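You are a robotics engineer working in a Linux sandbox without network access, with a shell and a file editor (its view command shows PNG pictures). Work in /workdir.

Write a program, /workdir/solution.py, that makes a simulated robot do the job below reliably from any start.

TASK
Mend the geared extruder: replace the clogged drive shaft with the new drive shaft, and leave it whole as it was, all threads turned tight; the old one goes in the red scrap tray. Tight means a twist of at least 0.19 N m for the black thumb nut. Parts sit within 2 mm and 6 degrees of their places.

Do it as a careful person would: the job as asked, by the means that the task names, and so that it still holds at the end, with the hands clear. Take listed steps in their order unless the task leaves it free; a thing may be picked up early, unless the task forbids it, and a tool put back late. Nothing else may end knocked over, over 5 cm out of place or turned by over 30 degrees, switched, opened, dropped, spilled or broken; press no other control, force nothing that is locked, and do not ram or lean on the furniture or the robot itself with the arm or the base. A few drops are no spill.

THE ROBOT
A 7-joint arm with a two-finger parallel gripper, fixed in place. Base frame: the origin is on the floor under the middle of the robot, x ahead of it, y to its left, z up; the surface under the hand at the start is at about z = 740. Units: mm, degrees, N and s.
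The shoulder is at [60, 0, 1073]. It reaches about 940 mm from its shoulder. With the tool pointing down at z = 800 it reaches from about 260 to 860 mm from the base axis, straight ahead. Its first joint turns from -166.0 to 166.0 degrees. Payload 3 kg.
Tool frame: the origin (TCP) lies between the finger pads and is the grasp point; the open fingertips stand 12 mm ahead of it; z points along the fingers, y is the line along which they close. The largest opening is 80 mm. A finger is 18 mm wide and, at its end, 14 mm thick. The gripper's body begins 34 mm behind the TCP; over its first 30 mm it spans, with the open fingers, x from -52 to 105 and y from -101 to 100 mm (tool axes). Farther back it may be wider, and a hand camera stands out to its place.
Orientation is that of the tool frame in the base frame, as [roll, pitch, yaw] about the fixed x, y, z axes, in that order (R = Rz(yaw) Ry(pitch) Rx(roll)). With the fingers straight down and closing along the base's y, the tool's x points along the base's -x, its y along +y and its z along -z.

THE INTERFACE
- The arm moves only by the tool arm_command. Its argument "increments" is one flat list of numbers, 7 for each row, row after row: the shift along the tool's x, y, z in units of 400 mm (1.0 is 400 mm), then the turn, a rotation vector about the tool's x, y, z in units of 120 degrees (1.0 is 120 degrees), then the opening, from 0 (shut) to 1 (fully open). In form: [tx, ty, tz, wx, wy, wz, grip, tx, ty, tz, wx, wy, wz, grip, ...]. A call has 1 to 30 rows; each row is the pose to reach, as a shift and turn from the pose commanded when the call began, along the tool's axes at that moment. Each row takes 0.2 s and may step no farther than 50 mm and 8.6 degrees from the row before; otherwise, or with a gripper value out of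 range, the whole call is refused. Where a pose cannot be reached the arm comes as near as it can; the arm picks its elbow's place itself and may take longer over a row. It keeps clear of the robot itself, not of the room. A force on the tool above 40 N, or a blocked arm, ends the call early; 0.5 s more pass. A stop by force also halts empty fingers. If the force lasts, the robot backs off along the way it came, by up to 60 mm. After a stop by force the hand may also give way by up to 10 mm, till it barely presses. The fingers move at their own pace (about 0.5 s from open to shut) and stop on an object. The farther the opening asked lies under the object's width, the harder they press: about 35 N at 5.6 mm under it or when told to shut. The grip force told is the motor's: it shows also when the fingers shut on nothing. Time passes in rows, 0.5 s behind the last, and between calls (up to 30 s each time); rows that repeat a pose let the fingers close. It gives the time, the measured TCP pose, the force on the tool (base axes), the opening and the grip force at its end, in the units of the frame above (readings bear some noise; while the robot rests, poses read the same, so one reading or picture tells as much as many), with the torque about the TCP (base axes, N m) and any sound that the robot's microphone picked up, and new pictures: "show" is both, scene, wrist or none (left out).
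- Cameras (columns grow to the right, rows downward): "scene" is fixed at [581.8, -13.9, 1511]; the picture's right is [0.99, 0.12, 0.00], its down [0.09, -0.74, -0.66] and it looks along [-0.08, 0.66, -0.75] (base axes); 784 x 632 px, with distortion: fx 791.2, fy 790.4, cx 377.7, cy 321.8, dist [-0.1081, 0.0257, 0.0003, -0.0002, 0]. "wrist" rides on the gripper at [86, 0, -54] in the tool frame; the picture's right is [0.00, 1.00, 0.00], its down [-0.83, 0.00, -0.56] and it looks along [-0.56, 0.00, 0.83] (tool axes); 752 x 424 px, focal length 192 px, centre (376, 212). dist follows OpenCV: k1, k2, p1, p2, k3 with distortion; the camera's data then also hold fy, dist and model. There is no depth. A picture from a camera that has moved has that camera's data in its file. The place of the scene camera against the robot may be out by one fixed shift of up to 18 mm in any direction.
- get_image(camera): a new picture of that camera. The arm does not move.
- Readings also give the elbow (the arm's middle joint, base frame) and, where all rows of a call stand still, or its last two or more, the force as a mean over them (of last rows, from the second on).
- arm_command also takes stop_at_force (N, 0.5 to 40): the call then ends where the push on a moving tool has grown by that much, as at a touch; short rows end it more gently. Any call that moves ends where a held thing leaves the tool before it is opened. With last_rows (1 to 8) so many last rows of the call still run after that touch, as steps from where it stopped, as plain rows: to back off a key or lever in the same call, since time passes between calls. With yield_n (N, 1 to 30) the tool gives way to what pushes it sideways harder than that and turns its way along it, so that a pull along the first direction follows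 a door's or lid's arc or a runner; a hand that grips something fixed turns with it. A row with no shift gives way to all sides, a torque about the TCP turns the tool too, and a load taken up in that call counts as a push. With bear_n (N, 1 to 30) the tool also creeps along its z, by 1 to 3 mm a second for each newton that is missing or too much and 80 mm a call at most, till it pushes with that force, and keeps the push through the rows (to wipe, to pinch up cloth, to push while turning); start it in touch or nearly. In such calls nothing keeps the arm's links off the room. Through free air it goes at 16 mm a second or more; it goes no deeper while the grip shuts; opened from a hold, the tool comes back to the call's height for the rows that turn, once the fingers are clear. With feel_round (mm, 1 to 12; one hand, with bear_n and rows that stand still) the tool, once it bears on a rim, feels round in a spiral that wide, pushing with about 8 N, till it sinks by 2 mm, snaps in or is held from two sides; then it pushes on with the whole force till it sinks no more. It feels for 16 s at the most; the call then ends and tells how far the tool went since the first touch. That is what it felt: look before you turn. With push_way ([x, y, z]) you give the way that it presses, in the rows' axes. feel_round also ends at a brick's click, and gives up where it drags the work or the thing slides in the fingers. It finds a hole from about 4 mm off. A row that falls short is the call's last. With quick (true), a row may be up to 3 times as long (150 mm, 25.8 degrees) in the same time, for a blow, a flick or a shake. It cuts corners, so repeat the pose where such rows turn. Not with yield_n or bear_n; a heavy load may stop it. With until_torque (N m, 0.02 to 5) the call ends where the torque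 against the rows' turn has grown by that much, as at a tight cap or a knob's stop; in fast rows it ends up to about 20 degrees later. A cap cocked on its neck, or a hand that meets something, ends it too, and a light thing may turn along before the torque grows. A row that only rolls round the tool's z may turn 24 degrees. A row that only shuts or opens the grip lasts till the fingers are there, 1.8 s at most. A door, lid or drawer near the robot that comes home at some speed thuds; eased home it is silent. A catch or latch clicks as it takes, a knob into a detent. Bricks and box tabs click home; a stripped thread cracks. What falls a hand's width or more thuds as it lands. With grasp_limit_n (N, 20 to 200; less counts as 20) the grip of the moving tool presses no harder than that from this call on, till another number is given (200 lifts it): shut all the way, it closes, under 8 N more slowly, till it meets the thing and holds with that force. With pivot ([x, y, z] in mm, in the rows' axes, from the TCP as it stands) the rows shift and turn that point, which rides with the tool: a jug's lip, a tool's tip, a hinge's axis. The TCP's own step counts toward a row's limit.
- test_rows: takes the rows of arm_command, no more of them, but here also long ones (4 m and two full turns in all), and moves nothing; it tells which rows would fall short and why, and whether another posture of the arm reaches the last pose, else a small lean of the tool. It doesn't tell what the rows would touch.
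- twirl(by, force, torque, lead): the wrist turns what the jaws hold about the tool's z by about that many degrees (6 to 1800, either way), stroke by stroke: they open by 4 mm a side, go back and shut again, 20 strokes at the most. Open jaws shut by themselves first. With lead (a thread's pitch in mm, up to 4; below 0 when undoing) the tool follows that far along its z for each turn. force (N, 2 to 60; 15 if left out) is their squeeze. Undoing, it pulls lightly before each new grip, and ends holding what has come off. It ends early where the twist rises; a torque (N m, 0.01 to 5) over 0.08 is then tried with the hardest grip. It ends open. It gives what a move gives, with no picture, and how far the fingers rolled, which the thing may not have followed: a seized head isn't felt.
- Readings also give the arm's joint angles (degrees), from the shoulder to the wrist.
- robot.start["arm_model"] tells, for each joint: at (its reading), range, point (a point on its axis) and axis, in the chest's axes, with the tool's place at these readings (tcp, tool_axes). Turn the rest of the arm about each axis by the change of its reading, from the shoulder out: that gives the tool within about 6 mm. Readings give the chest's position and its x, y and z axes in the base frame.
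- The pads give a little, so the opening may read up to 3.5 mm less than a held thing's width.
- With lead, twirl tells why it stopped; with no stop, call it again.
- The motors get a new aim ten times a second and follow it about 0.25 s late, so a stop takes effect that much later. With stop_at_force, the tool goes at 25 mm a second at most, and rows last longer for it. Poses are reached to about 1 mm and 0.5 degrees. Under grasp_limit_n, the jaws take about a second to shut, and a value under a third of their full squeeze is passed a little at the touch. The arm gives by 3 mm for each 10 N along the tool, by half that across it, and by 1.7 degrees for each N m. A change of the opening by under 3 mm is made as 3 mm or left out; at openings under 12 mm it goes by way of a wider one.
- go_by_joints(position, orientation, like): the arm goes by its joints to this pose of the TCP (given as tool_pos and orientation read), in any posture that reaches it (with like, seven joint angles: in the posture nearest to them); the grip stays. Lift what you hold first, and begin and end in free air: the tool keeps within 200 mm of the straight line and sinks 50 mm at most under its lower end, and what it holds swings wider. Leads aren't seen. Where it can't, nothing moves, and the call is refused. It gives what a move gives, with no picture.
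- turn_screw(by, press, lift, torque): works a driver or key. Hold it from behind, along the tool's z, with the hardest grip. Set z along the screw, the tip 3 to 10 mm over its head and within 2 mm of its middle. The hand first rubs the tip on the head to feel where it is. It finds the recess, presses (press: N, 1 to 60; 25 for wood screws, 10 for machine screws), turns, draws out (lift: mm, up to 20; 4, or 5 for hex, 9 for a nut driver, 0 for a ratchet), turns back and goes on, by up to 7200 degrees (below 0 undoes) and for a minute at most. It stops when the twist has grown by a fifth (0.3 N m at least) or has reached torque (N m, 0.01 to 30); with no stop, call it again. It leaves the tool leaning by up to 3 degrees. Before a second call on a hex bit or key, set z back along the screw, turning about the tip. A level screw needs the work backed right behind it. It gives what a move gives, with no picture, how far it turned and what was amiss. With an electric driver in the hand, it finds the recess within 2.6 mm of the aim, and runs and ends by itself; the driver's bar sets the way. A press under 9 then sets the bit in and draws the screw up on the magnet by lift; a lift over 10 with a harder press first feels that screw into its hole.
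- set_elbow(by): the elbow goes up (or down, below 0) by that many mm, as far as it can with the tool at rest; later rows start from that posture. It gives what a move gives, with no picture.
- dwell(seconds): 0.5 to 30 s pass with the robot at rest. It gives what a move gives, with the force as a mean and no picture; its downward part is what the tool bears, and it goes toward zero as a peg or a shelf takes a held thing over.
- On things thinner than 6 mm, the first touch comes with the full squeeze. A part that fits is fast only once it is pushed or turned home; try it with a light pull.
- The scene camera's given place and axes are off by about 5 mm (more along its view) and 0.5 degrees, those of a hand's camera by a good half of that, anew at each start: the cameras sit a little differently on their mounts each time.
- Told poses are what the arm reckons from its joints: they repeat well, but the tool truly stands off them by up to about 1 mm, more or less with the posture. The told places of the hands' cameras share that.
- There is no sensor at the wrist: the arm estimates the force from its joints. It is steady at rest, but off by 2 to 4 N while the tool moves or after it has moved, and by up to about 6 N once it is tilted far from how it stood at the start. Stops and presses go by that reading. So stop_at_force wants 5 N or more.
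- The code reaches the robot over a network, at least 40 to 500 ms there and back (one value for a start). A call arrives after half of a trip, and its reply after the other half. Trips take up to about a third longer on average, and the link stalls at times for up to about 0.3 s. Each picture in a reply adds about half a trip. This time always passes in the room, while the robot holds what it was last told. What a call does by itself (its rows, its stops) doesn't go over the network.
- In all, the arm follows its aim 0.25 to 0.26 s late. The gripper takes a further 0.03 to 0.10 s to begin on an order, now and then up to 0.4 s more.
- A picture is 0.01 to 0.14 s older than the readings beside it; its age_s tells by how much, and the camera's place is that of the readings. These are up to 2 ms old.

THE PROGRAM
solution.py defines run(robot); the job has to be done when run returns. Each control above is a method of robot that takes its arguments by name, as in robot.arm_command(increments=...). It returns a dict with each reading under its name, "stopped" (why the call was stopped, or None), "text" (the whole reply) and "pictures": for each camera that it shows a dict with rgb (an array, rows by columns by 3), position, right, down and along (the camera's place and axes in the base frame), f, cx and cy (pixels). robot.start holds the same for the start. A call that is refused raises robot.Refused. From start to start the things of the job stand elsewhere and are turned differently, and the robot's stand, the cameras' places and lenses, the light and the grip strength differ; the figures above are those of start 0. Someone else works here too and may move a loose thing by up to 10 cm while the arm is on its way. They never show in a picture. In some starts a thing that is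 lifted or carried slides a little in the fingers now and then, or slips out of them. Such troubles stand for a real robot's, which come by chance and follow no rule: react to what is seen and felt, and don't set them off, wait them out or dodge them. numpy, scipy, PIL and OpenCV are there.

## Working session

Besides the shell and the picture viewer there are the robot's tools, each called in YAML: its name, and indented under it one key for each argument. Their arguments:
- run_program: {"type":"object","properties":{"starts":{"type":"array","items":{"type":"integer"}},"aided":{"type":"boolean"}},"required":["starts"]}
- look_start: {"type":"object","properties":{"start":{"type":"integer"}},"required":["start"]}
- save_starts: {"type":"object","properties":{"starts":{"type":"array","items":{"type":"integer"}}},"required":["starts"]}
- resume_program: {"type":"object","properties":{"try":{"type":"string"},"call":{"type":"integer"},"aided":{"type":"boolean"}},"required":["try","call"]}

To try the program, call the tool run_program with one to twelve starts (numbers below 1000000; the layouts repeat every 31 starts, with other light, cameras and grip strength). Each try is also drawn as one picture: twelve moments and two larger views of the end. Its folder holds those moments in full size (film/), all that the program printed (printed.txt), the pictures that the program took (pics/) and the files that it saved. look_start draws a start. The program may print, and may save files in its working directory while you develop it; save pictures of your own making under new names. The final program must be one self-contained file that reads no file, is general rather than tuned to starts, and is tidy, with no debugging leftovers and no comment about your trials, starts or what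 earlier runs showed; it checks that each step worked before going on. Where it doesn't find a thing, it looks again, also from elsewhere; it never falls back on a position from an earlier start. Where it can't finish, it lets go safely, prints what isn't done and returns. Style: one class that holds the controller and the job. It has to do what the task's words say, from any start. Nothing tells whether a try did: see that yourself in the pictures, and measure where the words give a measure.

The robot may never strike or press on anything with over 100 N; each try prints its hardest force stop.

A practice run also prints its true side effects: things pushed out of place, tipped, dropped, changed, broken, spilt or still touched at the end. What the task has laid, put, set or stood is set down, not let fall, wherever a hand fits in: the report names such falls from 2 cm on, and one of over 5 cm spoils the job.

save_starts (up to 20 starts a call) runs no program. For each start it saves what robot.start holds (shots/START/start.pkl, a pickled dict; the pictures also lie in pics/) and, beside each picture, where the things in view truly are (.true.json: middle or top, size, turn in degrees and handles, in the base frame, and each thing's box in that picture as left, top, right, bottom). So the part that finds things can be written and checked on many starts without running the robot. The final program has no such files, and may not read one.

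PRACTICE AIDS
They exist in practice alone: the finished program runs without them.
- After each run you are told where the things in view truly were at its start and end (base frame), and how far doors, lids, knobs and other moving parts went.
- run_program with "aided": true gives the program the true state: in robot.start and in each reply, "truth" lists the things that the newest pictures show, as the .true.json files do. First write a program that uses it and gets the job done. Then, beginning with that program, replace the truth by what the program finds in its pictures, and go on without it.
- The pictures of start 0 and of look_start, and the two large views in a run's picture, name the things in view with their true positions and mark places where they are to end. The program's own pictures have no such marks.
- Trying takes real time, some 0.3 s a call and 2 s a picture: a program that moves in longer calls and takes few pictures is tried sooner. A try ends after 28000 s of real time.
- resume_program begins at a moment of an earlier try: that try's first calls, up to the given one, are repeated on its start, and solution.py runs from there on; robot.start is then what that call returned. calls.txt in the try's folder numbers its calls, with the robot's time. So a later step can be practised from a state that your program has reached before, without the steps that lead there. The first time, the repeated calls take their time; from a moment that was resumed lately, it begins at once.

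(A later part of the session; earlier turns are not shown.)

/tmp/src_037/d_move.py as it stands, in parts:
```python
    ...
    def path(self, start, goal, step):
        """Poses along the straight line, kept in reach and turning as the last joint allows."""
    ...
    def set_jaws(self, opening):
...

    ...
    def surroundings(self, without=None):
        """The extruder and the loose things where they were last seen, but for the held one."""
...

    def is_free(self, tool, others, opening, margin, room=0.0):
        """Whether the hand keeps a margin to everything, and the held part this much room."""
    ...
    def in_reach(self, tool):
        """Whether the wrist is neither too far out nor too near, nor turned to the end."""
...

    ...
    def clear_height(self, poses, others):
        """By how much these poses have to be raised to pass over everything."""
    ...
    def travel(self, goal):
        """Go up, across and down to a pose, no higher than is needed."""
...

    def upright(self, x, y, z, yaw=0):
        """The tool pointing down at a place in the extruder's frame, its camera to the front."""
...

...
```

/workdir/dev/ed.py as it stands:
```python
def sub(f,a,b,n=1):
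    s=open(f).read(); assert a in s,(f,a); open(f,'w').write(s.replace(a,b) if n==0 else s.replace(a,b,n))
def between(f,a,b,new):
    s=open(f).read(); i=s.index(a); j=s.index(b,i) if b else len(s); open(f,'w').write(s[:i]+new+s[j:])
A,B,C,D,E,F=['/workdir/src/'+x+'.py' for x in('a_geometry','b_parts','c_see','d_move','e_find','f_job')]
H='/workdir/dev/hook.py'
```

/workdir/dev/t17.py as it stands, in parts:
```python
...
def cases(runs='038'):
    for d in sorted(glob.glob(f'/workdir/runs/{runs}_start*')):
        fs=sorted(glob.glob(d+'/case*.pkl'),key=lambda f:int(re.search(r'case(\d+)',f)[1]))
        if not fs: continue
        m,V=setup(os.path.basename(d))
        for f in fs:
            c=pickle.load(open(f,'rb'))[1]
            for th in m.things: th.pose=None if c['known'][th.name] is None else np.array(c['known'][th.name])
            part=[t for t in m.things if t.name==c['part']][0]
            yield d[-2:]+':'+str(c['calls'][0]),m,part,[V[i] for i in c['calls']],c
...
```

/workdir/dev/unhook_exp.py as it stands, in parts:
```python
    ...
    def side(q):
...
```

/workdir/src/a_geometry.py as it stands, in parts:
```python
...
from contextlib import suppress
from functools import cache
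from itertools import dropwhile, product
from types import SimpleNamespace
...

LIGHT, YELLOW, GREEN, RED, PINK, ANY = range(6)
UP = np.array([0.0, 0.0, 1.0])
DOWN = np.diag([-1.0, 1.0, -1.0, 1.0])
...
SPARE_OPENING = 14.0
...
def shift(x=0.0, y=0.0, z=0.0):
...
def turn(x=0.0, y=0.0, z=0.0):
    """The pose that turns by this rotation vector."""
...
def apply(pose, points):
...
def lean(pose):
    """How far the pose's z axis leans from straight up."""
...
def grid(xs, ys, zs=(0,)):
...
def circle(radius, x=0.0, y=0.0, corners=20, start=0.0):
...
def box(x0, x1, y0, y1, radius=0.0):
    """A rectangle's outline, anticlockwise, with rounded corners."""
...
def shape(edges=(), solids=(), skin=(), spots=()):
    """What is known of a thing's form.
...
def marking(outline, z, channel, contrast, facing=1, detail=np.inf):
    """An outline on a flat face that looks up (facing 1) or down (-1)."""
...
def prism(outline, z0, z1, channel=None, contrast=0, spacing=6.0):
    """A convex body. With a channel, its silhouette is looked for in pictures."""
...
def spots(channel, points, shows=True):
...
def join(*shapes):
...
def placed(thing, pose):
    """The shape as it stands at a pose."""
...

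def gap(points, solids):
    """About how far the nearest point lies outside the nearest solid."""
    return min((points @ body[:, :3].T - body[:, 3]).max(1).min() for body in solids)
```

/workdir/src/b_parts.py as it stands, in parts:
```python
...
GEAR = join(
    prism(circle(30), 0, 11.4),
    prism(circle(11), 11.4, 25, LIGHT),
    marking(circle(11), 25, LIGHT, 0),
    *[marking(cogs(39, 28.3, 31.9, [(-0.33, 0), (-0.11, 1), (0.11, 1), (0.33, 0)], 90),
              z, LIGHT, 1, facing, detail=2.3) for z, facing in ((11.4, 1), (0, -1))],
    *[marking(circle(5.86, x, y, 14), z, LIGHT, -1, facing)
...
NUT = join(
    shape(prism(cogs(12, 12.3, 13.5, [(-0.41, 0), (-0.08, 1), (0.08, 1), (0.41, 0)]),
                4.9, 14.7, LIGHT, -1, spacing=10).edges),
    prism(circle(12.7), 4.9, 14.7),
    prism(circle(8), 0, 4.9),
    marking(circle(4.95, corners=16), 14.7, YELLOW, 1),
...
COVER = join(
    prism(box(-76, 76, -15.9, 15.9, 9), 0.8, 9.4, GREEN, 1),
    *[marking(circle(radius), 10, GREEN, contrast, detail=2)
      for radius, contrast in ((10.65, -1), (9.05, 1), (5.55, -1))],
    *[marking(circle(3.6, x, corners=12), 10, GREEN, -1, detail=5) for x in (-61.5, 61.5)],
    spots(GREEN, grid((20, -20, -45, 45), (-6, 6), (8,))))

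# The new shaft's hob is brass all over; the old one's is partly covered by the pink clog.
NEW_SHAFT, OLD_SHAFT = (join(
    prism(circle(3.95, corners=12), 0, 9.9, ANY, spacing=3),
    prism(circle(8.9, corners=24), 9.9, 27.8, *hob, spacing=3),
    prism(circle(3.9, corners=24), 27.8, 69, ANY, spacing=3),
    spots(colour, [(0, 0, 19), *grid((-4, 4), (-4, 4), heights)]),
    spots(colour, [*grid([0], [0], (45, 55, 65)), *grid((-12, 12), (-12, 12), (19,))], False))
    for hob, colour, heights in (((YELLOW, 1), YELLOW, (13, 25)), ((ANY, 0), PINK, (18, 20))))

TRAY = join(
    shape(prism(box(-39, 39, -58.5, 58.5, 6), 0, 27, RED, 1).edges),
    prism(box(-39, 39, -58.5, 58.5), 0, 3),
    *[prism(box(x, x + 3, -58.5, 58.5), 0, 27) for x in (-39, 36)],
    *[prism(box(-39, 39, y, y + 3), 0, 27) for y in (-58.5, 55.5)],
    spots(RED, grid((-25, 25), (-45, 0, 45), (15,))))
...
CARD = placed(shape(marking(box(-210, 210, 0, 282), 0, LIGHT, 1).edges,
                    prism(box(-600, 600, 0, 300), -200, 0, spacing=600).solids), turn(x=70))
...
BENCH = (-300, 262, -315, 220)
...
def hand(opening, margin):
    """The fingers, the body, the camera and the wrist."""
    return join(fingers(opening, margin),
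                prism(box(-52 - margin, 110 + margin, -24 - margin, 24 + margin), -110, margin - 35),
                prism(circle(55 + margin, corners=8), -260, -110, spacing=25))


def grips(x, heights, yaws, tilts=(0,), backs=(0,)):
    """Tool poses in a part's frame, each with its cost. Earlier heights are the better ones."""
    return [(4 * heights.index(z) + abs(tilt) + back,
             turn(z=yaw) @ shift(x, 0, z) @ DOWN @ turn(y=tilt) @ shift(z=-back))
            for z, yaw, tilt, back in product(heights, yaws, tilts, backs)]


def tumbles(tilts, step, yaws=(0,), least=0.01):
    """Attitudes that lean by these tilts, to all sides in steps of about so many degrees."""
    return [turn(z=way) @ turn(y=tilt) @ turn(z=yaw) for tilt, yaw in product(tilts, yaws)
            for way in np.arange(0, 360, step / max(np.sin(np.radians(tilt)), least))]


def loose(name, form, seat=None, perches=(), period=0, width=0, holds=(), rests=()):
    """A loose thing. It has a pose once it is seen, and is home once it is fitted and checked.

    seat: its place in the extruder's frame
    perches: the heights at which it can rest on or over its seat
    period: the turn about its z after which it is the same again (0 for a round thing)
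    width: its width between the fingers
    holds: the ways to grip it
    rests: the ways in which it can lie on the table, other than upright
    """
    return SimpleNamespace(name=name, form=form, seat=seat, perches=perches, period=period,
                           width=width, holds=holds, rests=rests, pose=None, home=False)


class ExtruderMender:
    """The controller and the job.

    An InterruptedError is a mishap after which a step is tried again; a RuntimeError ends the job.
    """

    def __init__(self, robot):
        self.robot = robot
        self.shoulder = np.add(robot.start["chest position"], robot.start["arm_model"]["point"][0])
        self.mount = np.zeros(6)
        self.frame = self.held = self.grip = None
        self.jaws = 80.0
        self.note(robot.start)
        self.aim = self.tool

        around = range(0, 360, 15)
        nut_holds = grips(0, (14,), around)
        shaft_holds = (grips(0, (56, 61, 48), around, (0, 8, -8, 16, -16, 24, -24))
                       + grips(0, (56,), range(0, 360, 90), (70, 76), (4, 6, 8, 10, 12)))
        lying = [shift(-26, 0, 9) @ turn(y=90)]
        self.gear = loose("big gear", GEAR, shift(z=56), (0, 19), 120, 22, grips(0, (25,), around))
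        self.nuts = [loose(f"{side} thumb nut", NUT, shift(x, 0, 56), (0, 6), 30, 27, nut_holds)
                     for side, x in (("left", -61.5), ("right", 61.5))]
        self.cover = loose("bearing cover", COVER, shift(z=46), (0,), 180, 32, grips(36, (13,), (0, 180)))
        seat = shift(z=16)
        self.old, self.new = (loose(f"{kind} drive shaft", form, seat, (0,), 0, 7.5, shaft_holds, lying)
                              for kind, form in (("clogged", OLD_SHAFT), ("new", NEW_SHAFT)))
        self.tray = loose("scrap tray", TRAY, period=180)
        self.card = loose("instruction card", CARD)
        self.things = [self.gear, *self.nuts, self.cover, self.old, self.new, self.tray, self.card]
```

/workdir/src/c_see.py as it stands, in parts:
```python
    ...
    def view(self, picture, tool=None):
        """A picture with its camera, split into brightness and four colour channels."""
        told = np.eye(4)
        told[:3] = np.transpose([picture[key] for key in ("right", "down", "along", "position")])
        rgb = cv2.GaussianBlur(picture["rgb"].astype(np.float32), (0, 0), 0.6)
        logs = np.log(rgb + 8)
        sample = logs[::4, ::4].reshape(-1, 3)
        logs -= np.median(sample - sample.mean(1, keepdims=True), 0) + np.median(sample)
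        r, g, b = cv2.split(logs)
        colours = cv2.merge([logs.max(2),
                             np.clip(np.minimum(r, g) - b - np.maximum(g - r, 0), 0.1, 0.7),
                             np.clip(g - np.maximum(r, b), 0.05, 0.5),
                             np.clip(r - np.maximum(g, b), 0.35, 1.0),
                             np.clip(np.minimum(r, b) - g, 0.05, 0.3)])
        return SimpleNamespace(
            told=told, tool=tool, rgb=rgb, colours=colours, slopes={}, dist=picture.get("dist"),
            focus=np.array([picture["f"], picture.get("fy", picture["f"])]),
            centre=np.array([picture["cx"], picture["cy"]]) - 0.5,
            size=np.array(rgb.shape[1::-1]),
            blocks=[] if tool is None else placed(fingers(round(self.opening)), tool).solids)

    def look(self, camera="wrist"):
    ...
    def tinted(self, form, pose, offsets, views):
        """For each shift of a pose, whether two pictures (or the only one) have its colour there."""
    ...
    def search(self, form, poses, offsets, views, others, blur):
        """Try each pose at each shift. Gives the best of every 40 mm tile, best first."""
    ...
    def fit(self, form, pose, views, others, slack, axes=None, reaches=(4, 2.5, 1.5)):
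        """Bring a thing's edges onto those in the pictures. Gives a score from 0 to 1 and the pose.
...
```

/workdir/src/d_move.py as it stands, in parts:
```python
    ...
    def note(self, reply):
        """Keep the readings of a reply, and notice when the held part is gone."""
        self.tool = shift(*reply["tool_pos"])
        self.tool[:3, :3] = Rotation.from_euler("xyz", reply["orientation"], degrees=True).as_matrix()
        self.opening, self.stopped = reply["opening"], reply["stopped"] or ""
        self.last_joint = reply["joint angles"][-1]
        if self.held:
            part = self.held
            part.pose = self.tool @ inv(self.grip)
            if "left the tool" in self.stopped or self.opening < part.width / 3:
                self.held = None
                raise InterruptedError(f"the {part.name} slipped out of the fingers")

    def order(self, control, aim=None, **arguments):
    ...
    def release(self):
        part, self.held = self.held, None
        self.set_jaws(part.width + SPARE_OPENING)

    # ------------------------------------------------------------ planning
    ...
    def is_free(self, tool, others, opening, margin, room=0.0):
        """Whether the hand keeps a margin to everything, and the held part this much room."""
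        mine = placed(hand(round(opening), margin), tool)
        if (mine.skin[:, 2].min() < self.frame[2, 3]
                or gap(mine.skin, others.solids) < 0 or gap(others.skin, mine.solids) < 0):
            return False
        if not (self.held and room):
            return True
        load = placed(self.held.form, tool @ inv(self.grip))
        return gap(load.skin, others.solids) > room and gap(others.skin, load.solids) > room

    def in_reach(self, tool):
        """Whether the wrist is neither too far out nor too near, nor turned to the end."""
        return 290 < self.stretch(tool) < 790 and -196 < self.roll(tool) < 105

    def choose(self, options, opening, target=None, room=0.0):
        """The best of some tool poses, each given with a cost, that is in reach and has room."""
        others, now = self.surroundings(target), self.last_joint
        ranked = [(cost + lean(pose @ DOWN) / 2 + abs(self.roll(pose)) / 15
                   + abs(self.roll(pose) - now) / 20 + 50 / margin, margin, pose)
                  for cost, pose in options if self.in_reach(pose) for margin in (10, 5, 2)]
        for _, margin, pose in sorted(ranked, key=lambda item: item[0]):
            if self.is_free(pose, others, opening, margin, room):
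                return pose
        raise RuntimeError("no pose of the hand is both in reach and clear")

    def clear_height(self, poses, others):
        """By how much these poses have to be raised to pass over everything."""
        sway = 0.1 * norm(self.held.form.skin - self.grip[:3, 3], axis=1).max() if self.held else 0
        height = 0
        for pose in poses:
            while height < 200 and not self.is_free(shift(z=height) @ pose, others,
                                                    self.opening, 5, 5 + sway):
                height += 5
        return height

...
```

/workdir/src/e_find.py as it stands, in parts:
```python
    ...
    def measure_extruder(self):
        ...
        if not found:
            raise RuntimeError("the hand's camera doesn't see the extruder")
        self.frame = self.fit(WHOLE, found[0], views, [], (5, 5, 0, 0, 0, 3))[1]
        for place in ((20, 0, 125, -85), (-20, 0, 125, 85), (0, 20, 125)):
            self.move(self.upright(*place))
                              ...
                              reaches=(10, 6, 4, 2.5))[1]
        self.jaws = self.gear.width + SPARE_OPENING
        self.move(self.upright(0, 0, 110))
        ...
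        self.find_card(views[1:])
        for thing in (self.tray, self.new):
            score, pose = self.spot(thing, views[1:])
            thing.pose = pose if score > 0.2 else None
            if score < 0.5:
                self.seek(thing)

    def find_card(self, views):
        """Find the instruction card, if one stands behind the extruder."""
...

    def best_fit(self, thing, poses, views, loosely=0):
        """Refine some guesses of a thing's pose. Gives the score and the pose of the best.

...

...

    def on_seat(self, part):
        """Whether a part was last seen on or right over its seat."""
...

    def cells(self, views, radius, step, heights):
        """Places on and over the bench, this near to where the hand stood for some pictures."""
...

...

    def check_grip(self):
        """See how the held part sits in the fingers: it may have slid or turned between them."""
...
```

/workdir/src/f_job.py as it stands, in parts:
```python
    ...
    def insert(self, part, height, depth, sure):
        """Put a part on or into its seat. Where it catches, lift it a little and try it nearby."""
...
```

run_program:
  starts: [44]
  aided: true

```text
start 44: the program ran to its end; ended at 4 s after 4 calls; force stops 0; side effects: none; picture: runs/040_start44/film.png
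truly, at the start (base frame, mm): idler bearing middle [50.0, 618.0, 775.0], turned 0.0 degrees; new drive shaft middle [55.0, 803.0, 775.0], turned 23.0 degrees; green bearing cover middle [50.0, 640.0, 791.0], turned 0.0 degrees; small white gear middle [50.0, 681.0, 807.0], turned 90.0 degrees; big white gear middle [50.0, 640.0, 808.0], turned 0.0 degrees; black thumb nut middle [-12.0, 640.0, 803.0], turned 0.0 degrees; black thumb nut middle [112.0, 640.0, 803.0], turned 0.0 degrees; clogged drive shaft middle [50.0, 640.0, 790.0], turned 0.0 degrees; red scrap tray top [255.0, 655.0, 744.0], turned 0.0 degrees; orange shaft holder middle [-120.0, 655.0, 747.0], turned 0.0 degrees
truly, at the end (base frame, mm): idler bearing middle [50.0, 618.0, 775.0], turned 0.0 degrees; new drive shaft middle [55.0, 803.0, 775.0], turned 23.0 degrees; green bearing cover middle [50.0, 640.0, 791.0], turned 0.0 degrees; small white gear middle [50.0, 681.0, 807.0], turned 90.0 degrees; big white gear middle [50.0, 640.0, 808.0], turned 0.0 degrees; black thumb nut middle [-12.0, 640.0, 803.0], turned 0.0 degrees; black thumb nut middle [112.0, 640.0, 803.0], turned 0.0 degrees; clogged drive shaft middle [50.0, 640.0, 790.0], turned 0.0 degrees; red scrap tray top [255.0, 655.0, 744.0], turned 0.0 degrees; orange shaft holder middle [-120.0, 655.0, 747.0], turned 0.0 degrees; narrow terminal block middle [-276.0, 640.0, 754.0], turned 0.0 degrees; wide terminal block middle [-310.0, 640.0, 754.0], turned 0.0 degrees; red scrap tray middle [255.0, 655.0, 754.0], turned 0.0 degrees; white plug holder middle [-330.0, 640.0, 745.0], turned 0.0 degrees; blue fuse middle [-348.0, 640.0, 753.0], turned 0.0 degrees; white thumb nut middle [-295.0, 735.0, 747.0], turned 0.0 degrees
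ite thumb nut', 'centre': [-295.0, 735.0, 747.0], 'size': [27.0, 27.0, 15.0], 'yaw': 0.0, 'tilt': 0, 'foot_top_z': [740.0, 755.0]}]}
{'stopped': None, 'text': 'every row is in reach', 'every row is in reach': '', 'truth': [{'name': 'idler bearing', 'centre': [50.0, 618.0, 775.0], 'size': [22.0, 22.0, 7.0], 'yaw': 0.0, 'tilt': 0, 'foot_top_z': [771.0, 778.0]}, {'name': 'new drive shaft', 'centre': [55.0, 803.0, 775.0], 'size': [18.0, 18.0, 69.0], 'yaw': 23.0, 'tilt': 0, 'foot_top_z': [740.0, 809.0]}, {'name': 'green bearing cover', 'centre': [50.0, 640.0, 791.0], 'size': [152.0, 32.0, 10.0], 'yaw': 0.0, 'tilt': 0, 'foot_top_z': [786.0, 796.0]}, {'name': 'small white gear', 'centre': [50.0, 681.0, 807.0], 'size': [20.0, 20.0, 19.0], 'yaw': 90.0, 'tilt': 0, 'foot_top_z': [797.0, 816.0]}, {'name': 'big white gear', 'centre': [50.0, 640.0, 808.0], 'size': [65.0, 65.0, 25.0], 'yaw': 0.0, 'tilt': 0, 'foot_top_z': [796.0, 821.0]}, {'name': 'black thumb nut', 'centre': [-12.0, 640.0, 803.0], 'size': [27.0, 27.0, 15.0], 'yaw': 0.0, 'tilt': 0, 'foot_top_z': [796.0, 811.0]}, {'name': 'black thumb nut', 'centre': [112.0, 640.0, 803.0], 'size': [27.0, 27.0, 15.0], 'yaw': 0.0, 'tilt': 0, 'foot_top_z': [796.0, 811.0]}, {'name': 'clogged drive shaft', 'centre': [50.0, 640.0, 790.0], 'size': [18.0, 18.0, 69.0], 'yaw': 0.0, 'tilt': 0, 'foot_top_z': [756.0, 825.0]}, {'name': 'red scrap tray', 'top': [255.0, 655.0, 744.0], 'size': [72.0, 112.0], 'yaw': 0.0}, {'name': 'orange shaft holder', 'centre': [-120.0, 655.0, 747.0], 'size': [48.0, 48.0, 15.0], 'yaw': 0.0, 'tilt': 0, 'foot_top_z': [740.0, 755.0]}, {'name': 'narrow terminal block', 'centre': [-276.0, 640.0, 754.0], 'size': [12.0, 12.0, 23.0], 'yaw': 0.0, 'tilt': 0, 'foot_top_z': [742.0, 765.0]}, {'name': 'wide terminal block', 'centre':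 [-310.0, 640.0, 754.0], 'size': [22.0, 12.0, 23.0], 'yaw': 0.0, 'tilt': 0, 'foot_top_z': [742.0, 765.0]}, {'name': 'red scrap tray', 'centre': [255.0, 655.0, 754.0], 'size': [80.0, 120.0, 28.0], 'yaw': 0.0, 'tilt': 0, 'foot_top_z': [740.0, 768.0]}, {'name': 'white plug holder', 'centre': [-330.0, 640.0, 745.0], 'size': [148.0, 40.0, 10.0], 'yaw': 0.0, 'tilt': 0, 'foot_top_z': [740.0, 750.0]}, {'name': 'blue fuse', 'centre': [-348.0, 640.0, 753.0], 'size': [19.0, 5.0, 19.0], 'yaw': 0.0, 'tilt': 0, 'foot_top_z': [744.0, 763.0]}, {'name': 'white thumb nut', 'centre': [-295.0, 735.0, 747.0], 'size': [27.0, 27.0, 15.0], 'yaw': 0.0, 'tilt': 0, 'foot_top_z': [740.0, 755.0]}]}
t 3.2 calls 4 cpu 1
```

```bash
cd /workdir/dev; python3 - <<'E'
from ed import *
between(A,'def gap(',None,'''def gaps(points, solids):
    """About how far each point lies outside the nearest solid."""
    planes, firsts = np.vstack(solids), np.cumsum([0] + [len(body) for body in solids[:-1]])
    return np.maximum.reduceat(planes[:, :3] @ points.T - planes[:, 3:], firsts).min(0)


def gap(first, second):
    """About how far two shapes are apart."""
    return min(gaps(first.skin, second.solids).min(), gaps(second.skin, first.solids).min())


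def lowest(thing, pose):
    return apply(pose, thing.skin)[:, 2].min()
''')
sub(A,'LIGHT, YELLOW, GREEN, RED, PINK, ANY','LIGHT, YELLOW, GREEN, RED, CLOGGED, ANY')
between(C,'        colours = cv2.merge(','        return SimpleNamespace(','''        yellow = np.minimum(r, g) - b - np.maximum(g - r, 0)
        colours = cv2.merge([logs.max(2), np.clip(yellow, 0.1, 0.7),
                             np.clip(g - np.maximum(r, b), 0.05, 0.5),
                             np.clip(r - np.maximum(g, b), 0.35, 1.0),
                             np.clip(np.maximum(np.minimum(r, b) - g, yellow / 2), 0.05, 0.3)])
''')
between(B,"# The new shaft's hob","TRAY = join",'''# The new shaft's hob is brass all over; the old one's is partly covered by the pink clog.
NEW_SHAFT, OLD_SHAFT = (join(
    prism(circle(3.95, corners=12), 0, 9.9, ANY, spacing=3),
    prism(circle(8.9, corners=24), 9.9, 27.8, colour, 1, spacing=3),
    prism(circle(3.9, corners=24), 27.8, 69, ANY, spacing=3),
    spots(colour, [(0, 0, 19), *grid((-4, 4), (-4, 4), (13, 25))]),
    spots(colour, [*grid([0], [0], (45, 55, 65)), *grid((-12, 12), (-12, 12), (19,))], False))
    for colour in (YELLOW, CLOGGED))

''')
sub(B,'''    marking(circle(11), 25, LIGHT, 0),
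''','''    marking(circle(11), 25, LIGHT, 0),
    marking(circle(3.8, corners=12), 0, ANY, 0, facing=-1),
''')
sub(B,'prism(box(-52 - margin, 110 + margin, -24 - margin, 24 + margin), -110, margin - 35)','prism(box(-52 - margin, 105 + margin, -24 - margin, 24 + margin), -110, margin - 45)')
between(B,'def grips(','def tumbles(','''def grips(width, x, heights, yaws, tilts=(0,), backs=(0,)):
    """Ways to grip a part: their cost, the tool's pose in the part's frame and the part's width."""
    return [(4 * heights.index(z) + abs(tilt) + back,
             turn(z=yaw) @ shift(x, 0, z) @ DOWN @ turn(y=tilt) @ shift(z=-back), width)
            for z, yaw, tilt, back in product(heights, yaws, tilts, backs)]


''')
between(B,'def loose(','class ExtruderMender','''@dataclass(eq=False)
class Thing:
    """A loose thing."""
    name: str
    form: SimpleNamespace
    period: int = 0                 # the turn about its z after which it is the same; 0 if round
    clarity: float = 0.65           # the score that it usually gets in a picture
    seat: np.ndarray = None         # its place in the extruder's frame
    perches: tuple = (0,)           # the heights at which it can rest on or over its seat
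    rests: tuple = ()               # how else than upright it can lie on the table
    tumbles: tuple = ()             # how it can lie after a fall
    holds: tuple = ()               # how it can be gripped
    pose: np.ndarray = None         # where it was last seen
    lost: bool = False              # whether it has to be looked for
    home: bool = False              # whether it is fitted and checked


def make_gear():
    around = range(0, 360, 15)
    return Thing("big gear", GEAR, 120, seat=shift(z=56), perches=(0, 19),
                 tumbles=tumbles((1, 15, 30, 150, 165, 179), 15, (0, 15, 30, 45)),
                 holds=grips(22, 0, (25,), around, (0, 15, -15))
                 + grips(63, 0, (5,), around, (127, 140, 153), (0, 4)))


def make_nut(side, x):
    around = range(0, 360, 15)
    return Thing(f"{side} thumb nut", NUT, 30, seat=shift(x, 0, 56), perches=(0, 6),
                 tumbles=tumbles((1, 30, 60, 90, 120, 150, 179), 30),
                 holds=grips(27, 0, (14, 17), around)
                 + grips(27, 0, (10,), around, (20, -20, 40, -40, 63, 76, 90, -76, 115), (4, 8))
                 + grips(27, 0, (-1.5,), around, (153, 160, 170)))


def make_cover():
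    return Thing("bearing cover", COVER, 180, seat=shift(z=46),
                 tumbles=tumbles((1, 7, 14, 21), 6, least=1) + tumbles((15, 30), 6, (90,), least=1),
                 holds=grips(32, 36, (13,), (0, 180), (0, 15, -15)))


def make_shaft(kind, form):
    around = range(0, 360, 15)
    return Thing(f"{kind} drive shaft", form, clarity=0.45, seat=shift(z=16),
                 rests=[shift(-26, 0, 9) @ turn(y=90)], tumbles=tumbles(range(1, 112, 10), 10),
                 holds=grips(7.5, 0, (56, 61, 48), around, (0, 8, -8, 16, -16, 24, -24))
                 + grips(7.5, 0, (56, 44), around, (45, -45, 63, 76, 90, -63, -76), (0, 4, 8)))


''')
between(B,'        around = range(0, 360, 15)\n        nut_holds','        self.things = [','''        self.gear, self.cover = make_gear(), make_cover()
        self.nuts = [make_nut("left", -61.5), make_nut("right", 61.5)]
        self.old, self.new = make_shaft("clogged", OLD_SHAFT), make_shaft("new", NEW_SHAFT)
        self.tray, self.card = Thing("scrap tray", TRAY, 180, perches=()), Thing("card", CARD)
''')
sub(B,'''        self.frame = self.held = self.grip = None
''','''        self.frame = self.held = self.grip = self.width = None
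        self.failed_grips = []
''')
sub(A,'from functools import cache','from dataclasses import dataclass\nfrom functools import cache')

# moving
sub(D,'''self.opening < part.width / 3:
                self.held = None
''','''self.opening < self.width / 3:
                self.held, part.lost = None, True
''')
sub(D,'''        part, self.held = self.held, None
        self.set_jaws(part.width + SPARE_OPENING)
''','''        self.held = None
        self.set_jaws(self.width + SPARE_OPENING)
''')
between(D,'        mine = placed(hand(','    def in_reach(','''        mine = hand(round(opening), margin)
        if lowest(mine, tool) < self.frame[2, 3] or gap(placed(mine, tool), others) < 0:
            return False
        return not (self.held and room) or gap(placed(self.held.form, tool @ inv(self.grip)), others) > room

''')
between(D,'    def choose(','    def clear_height(','''    def joints_allow(self, tool):
        """For a pose that leans much, ask the robot whether its joints go that far."""
        if lean(tool @ DOWN) < 20:
            return True
        poses = self.path(self.aim, tool, 40)
        rows = self.rows(poses[::-1][::len(poses) // 30 + 1][::-1])
        return "every row is in reach" in self.robot.test_rows(increments=rows)["text"]

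    def choose(self, options, target=None, room=0.0):
        """The best of some options (cost, tool pose, opening) that is in reach and has room."""
        others, ranked, refused = self.surroundings(target), [], set()
        for index, (cost, pose, _) in enumerate(options):
            if self.in_reach(pose):
                roll = self.roll(pose)
                cost += lean(pose @ DOWN) / 2 + abs(roll) / 15 + abs(roll - self.last_joint) / 20
                ranked += [(cost + 50 / margin, margin, index) for margin in (10, 5, 2)]
        for _, margin, index in sorted(ranked):
            _, pose, opening = options[index]
            if index not in refused and self.is_free(pose, others, opening, margin, room):
                if self.joints_allow(pose):
                    return pose, opening
                refused.add(index)
        raise RuntimeError("no pose of the hand is both in reach and clear")

''')

# finding
between(E,'        for thing in (self.tray, self.new):','    def find_card(','''        for thing in (self.tray, self.new):
            score, pose = self.spot(thing, views[1:])
            thing.pose, thing.lost = pose if score > 0.3 else None, score < 0.75

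''')
between(E,'    def best_fit(','    def on_seat(','''    def best_fit(self, thing, poses, views):
        """Refine some guesses of a thing's pose. Gives the best one's score, about 1 if it is
        as good as usual, and the pose. A thing that stands upright stays so, at its height.
        """
        others, fits = self.surroundings(thing).solids, [(0, None)]
        for pose in poses:
            give = 0 if lean(pose) < 0.5 else 4 if len(views) > 1 else 0.5
            slack = (2 + give / 2, 2 + give / 2, give, 2 * give, 2 * give, 4 + give)
            middle = shift(*apply(pose, thing.form.skin.mean(0)))
            fits.append(self.fit(thing.form, pose, views, others, slack, middle, (6, 4, 2.5, 1.5)[give < 1:]))
        score, pose = max(fits, key=lambda item: item[0])
        return score / thing.clarity, pose

    def confirm(self, thing, view):
        """Whether a thing is within a few mm of where it was thought to be; refines its pose."""
        yaws = range(-16, 15, 4) if thing.period else [0]
        found = self.search(thing.form, [thing.pose @ turn(z=yaw) for yaw in yaws],
                            grid(range(-7, 8), range(-7, 8)), [view], self.surroundings(thing).solids, 1)
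        score, pose = self.best_fit(thing, [thing.pose] + found[:3], [view])
        thing.lost = score < 0.5
        if not thing.lost:
            thing.pose = pose
        return not thing.lost

''')
between(E,'    def cells(','    def check_grip(','''    def is_askew(self, part):
        """Whether a part was last seen other than upright on the table or on its seat."""
        return part.pose is not None and (
            lean(part.pose) > 3 or not self.on_seat(part) and part.pose[2, 3] > self.frame[2, 3] + 3)

    def cells(self, views, radius, step, heights):
        """Places on and over the bench, this near to where the hand stood for some pictures."""
        cells = apply(self.frame, grid(np.arange(*BENCH[:2], step), np.arange(*BENCH[2:], step), heights))
        return cells[norm(cells[:, :2] - views[-1].tool[:2, 3], axis=1) < radius]

    def vacant(self, thing, poses, count):
        """The first so many poses at which a thing wouldn't be largely inside something else."""
        inner, others = (thing.form.skin + thing.form.skin.mean(0)) / 2, self.surroundings(thing).solids
        return list(islice((pose for pose in poses if np.median(gaps(apply(pose, inner), others)) > 0), count))

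    def spot(self, thing, views):
        """The score and pose of the best match of a thing that rests on the table or on its seat."""
        turns = [turn(z=yaw) for yaw in range(0, thing.period or 1, 6)]
        poses = turns + [turn(z=yaw) @ rest for rest in thing.rests for yaw in range(0, 360, 8)]
        others = self.surroundings(thing).solids
        found = self.search(thing.form, poses, self.cells(views, 300, 2.5, [0]), views, others, 1.5)
        found = self.vacant(thing, found, 8)
        for height in thing.perches:
            poses = [self.frame @ shift(z=height) @ thing.seat @ pose for pose in turns]
            poses = self.search(thing.form, poses, np.zeros((1, 3)), views, others, 1.5) + poses
            found += self.vacant(thing, poses, 2)
        return self.best_fit(thing, found, views)

    def spot_fallen(self, part, views):
        """The score and pose of the best match of a part that lies anyhow and at any height."""
        core = shape(spots=part.form.spots[:1])
        centred = shift(*-core.spots[:, :3].sum(0))
        radius, step = (150, 4) if len(core.spots) else (80, 5)
        cells = self.cells(views, radius, step, np.arange(0, 90, step))
        found = self.search(part.form, [pose @ centred for pose in part.tumbles],
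                            cells[self.tinted(core, centred, cells, views)], views,
                            self.surroundings(part).solids, 2)
        return self.best_fit(part, self.vacant(part, found, 12), views)

    def survey(self, x, y):
        """Three pictures of a place on the bench, each from another side."""
        views = []
        for yaw in (70, -70, 0):
            stands = product(range(-90, 181, 30), (130, 160), (0, -20, 20), (0, -15))
            self.travel(self.choose([
                (abs(back) / 3 + abs(more), self.upright(x, y - back, z, yaw + more) @ turn(y=tilt), self.jaws)
                for back, z, more, tilt in stands])[0])
            views.append(self.look())
        return views

    def seek(self, thing):
        """Look for a thing from above: where it last was, then all round the extruder."""
        places = [(0, -100), (0, 110), (-170, -80), (170, -80), (-170, 90), (170, 90), (0, -240)]
        if thing.pose is not None:
            places.insert(0, (inv(self.frame) @ thing.pose)[:2, 3])
        if not self.held:
            self.jaws = 60
        for place in places:
            views = self.survey(*place)
            score, pose = self.spot(thing, views)
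            if score < 0.8:
                other_score, other_pose = self.spot_fallen(thing, views)
                if other_score > score + 0.05:
                    score, pose = other_score, other_pose
            if score > 0.62:
                thing.pose, thing.lost = pose, False
                return
        raise RuntimeError(f"the {thing.name} isn't to be seen")

''')
sub(E,'self.jaws = self.gear.width + SPARE_OPENING','self.jaws = 36')
sub(A,'dropwhile, product','dropwhile, islice, product')
E
cat > t18.py <<'E'
__name__='x'
exec(open('/workdir/dev/t17.py').read())
H = {'big': 12.5, 'lef': 7.5, 'rig': 7.5, 'bea': 5, 'clo': 34.5, 'new': 34.5}
def rep(m,part,r,c):
    if r[1] is None: return '0 none'
    P=apply(r[1],[0,0,H[part.name[:3]]]); e=norm(P-c['truth']['centre'])
    return f"{r[0]:.2f} e{e:5.1f} tilt{lean(r[1]):4.0f}"+(f' at {apply(inv(m.frame),P).round()}' if e>20 else '')
want=sys.argv[1:]
for name,m,part,views,c in cases():
    if not any(w in part.name or w==name for w in want): continue
    views=views[::-1]; t=time.time(); a=m.spot(part,views); t1=time.time(); b=m.spot_fallen(part,views) if a[0]<.8 or name in want else (0,None)
    print(name,part.name[:5],'T',c['truth']['tilt'],'|',rep(m,part,a,c),f'{t1-t:.0f}s |',rep(m,part,b,c),f'{time.time()-t1:.0f}s',flush=True)
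E
sed -i "s/c\['known'\]\[th.name\]/c['known'].get(th.name,c['known']['instruction card'])/g" t17.py
export OMP_NUM_THREADS=1 OPENBLAS_NUM_THREADS=1; (timeout 570 python3 t18.py shaft > /tmp/o1 2>&1 & timeout 570 python3 t18.py 35:100 36:26 37:30 41:27 37:51 > /tmp/o2 2>&1; wait; sort -k2,2 /tmp/o1; sort -k2,2 /tmp/o2)
```

```text
34:117 clogg T 90 | 0.33 e  1.9 tilt  85 11s | 0.32 e  2.1 tilt  85 31s
35:117 clogg T 0 | 0.55 e  0.9 tilt   0 12s | 1.12 e149.2 tilt   4 at [-104. -105.   34.] 31s
37:122 clogg T 53 | 0.38 e 23.4 tilt  92 at [ 58. -82.  14.] 12s | 0.96 e 33.9 tilt  65 at [ 35. -52.   5.] 32s
38:102 clogg T 0 | 0.60 e  1.0 tilt   0 12s | 0.72 e  2.7 tilt   1 21s
39:113 clogg T 0 | 0.89 e 50.8 tilt  89 at [26. 19. 10.] 13s | 0 none 0s
40:123 clogg T 90 | 0.50 e  1.2 tilt  93 10s | 0.42 e  2.9 tilt  89 20s
41:102 clogg T 0 | 0.29 e252.0 tilt  85 at [253.  78.   7.] 11s | 0.77 e  1.6 tilt   1 30s
34:135 new d T 81 | 0.83 e  2.0 tilt  86 13s | 0 none 0s
35:154 new d T 78 | 0.57 e 20.5 tilt  96 at [ -23. -111.    5.] 13s | 0.96 e  1.0 tilt  79 31s
37:139 new d T 78 | 0.53 e134.4 tilt  92 at [-154.   -2.    8.] 12s | 1.01 e  1.1 tilt  76 29s
38:139 new d T 87 | 0.91 e  0.2 tilt  88 13s | 0 none 0s
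39:149 new d T 67 | 0.83 e166.8 tilt  88 at [207.   8.  10.] 13s | 0 none 0s
40:141 new d T 0 | 1.13 e  1.1 tilt   0 11s | 0 none 0s
41:119 new d T 0 | 1.17 e  1.3 tilt   0 12s | 0 none 0s
35:100 beari T 19 | 0.36 e  6.4 tilt   0 5s | 0.77 e  0.9 tilt  16 45s
36:26 big g T 12 | 0.27 e202.8 tilt   0 at [ 30. 171.  12.] 28s | 1.05 e  1.2 tilt  12 112s
37:30 big g T 153 | 0.26 e259.3 tilt   0 at [-59. 179.  12.] 27s | 0.78 e  2.2 tilt 154 104s
41:27 big g T 0 | 1.04 e  1.2 tilt   0 27s | 0.65 e  1.5 tilt   0 114s
37:51 left  T 180 | 0.22 e  3.2 tilt   0 3s | 0.94 e  2.1 tilt 180 30s
```

```bash
cd /workdir; ls; ls src dev; cat build.sh; wc -l src/*
```

```text
__pycache__
build.sh
dev
mont.py
pics
runs
shots
solution.py
src
start0
tab.py
dev:
__pycache__
base.py
cal.pkl
drop.py
ed.py
geo.py
hook.py
lg
m1.py
m2.py
m3.py
m4.py
mast_exp.py
show.py
t0.py
t1.py
t10.py
t11.py
t12.py
t13.py
t14.py
t15.py
t16.py
t17.py
t18.py
t2.py
t3.py
t4.py
t5.py
t6.py
t7.py
t8.py
t9.py
unhook_exp.py
vlib.py
x1.py
x2.py
x3.py
x4.py

src:
a_geometry.py
b_parts.py
c_see.py
d_move.py
e_find.py
f_job.py
#!/bin/bash
# build.sh            -> the final file;  build.sh dev [experiment.py] -> with the logging hook
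cd /workdir; cat src/[a-f]_*.py > solution.py
if [ "$1" = dev ]; then cat dev/hook.py >> solution.py; [ -n "$2" ] && cat "$2" >> solution.py; fi
python3 -m py_compile solution.py && wc -l solution.py
  190 src/a_geometry.py
  172 src/b_parts.py
  169 src/c_see.py
  191 src/d_move.py
  186 src/e_find.py
  273 src/f_job.py
 1181 total
```

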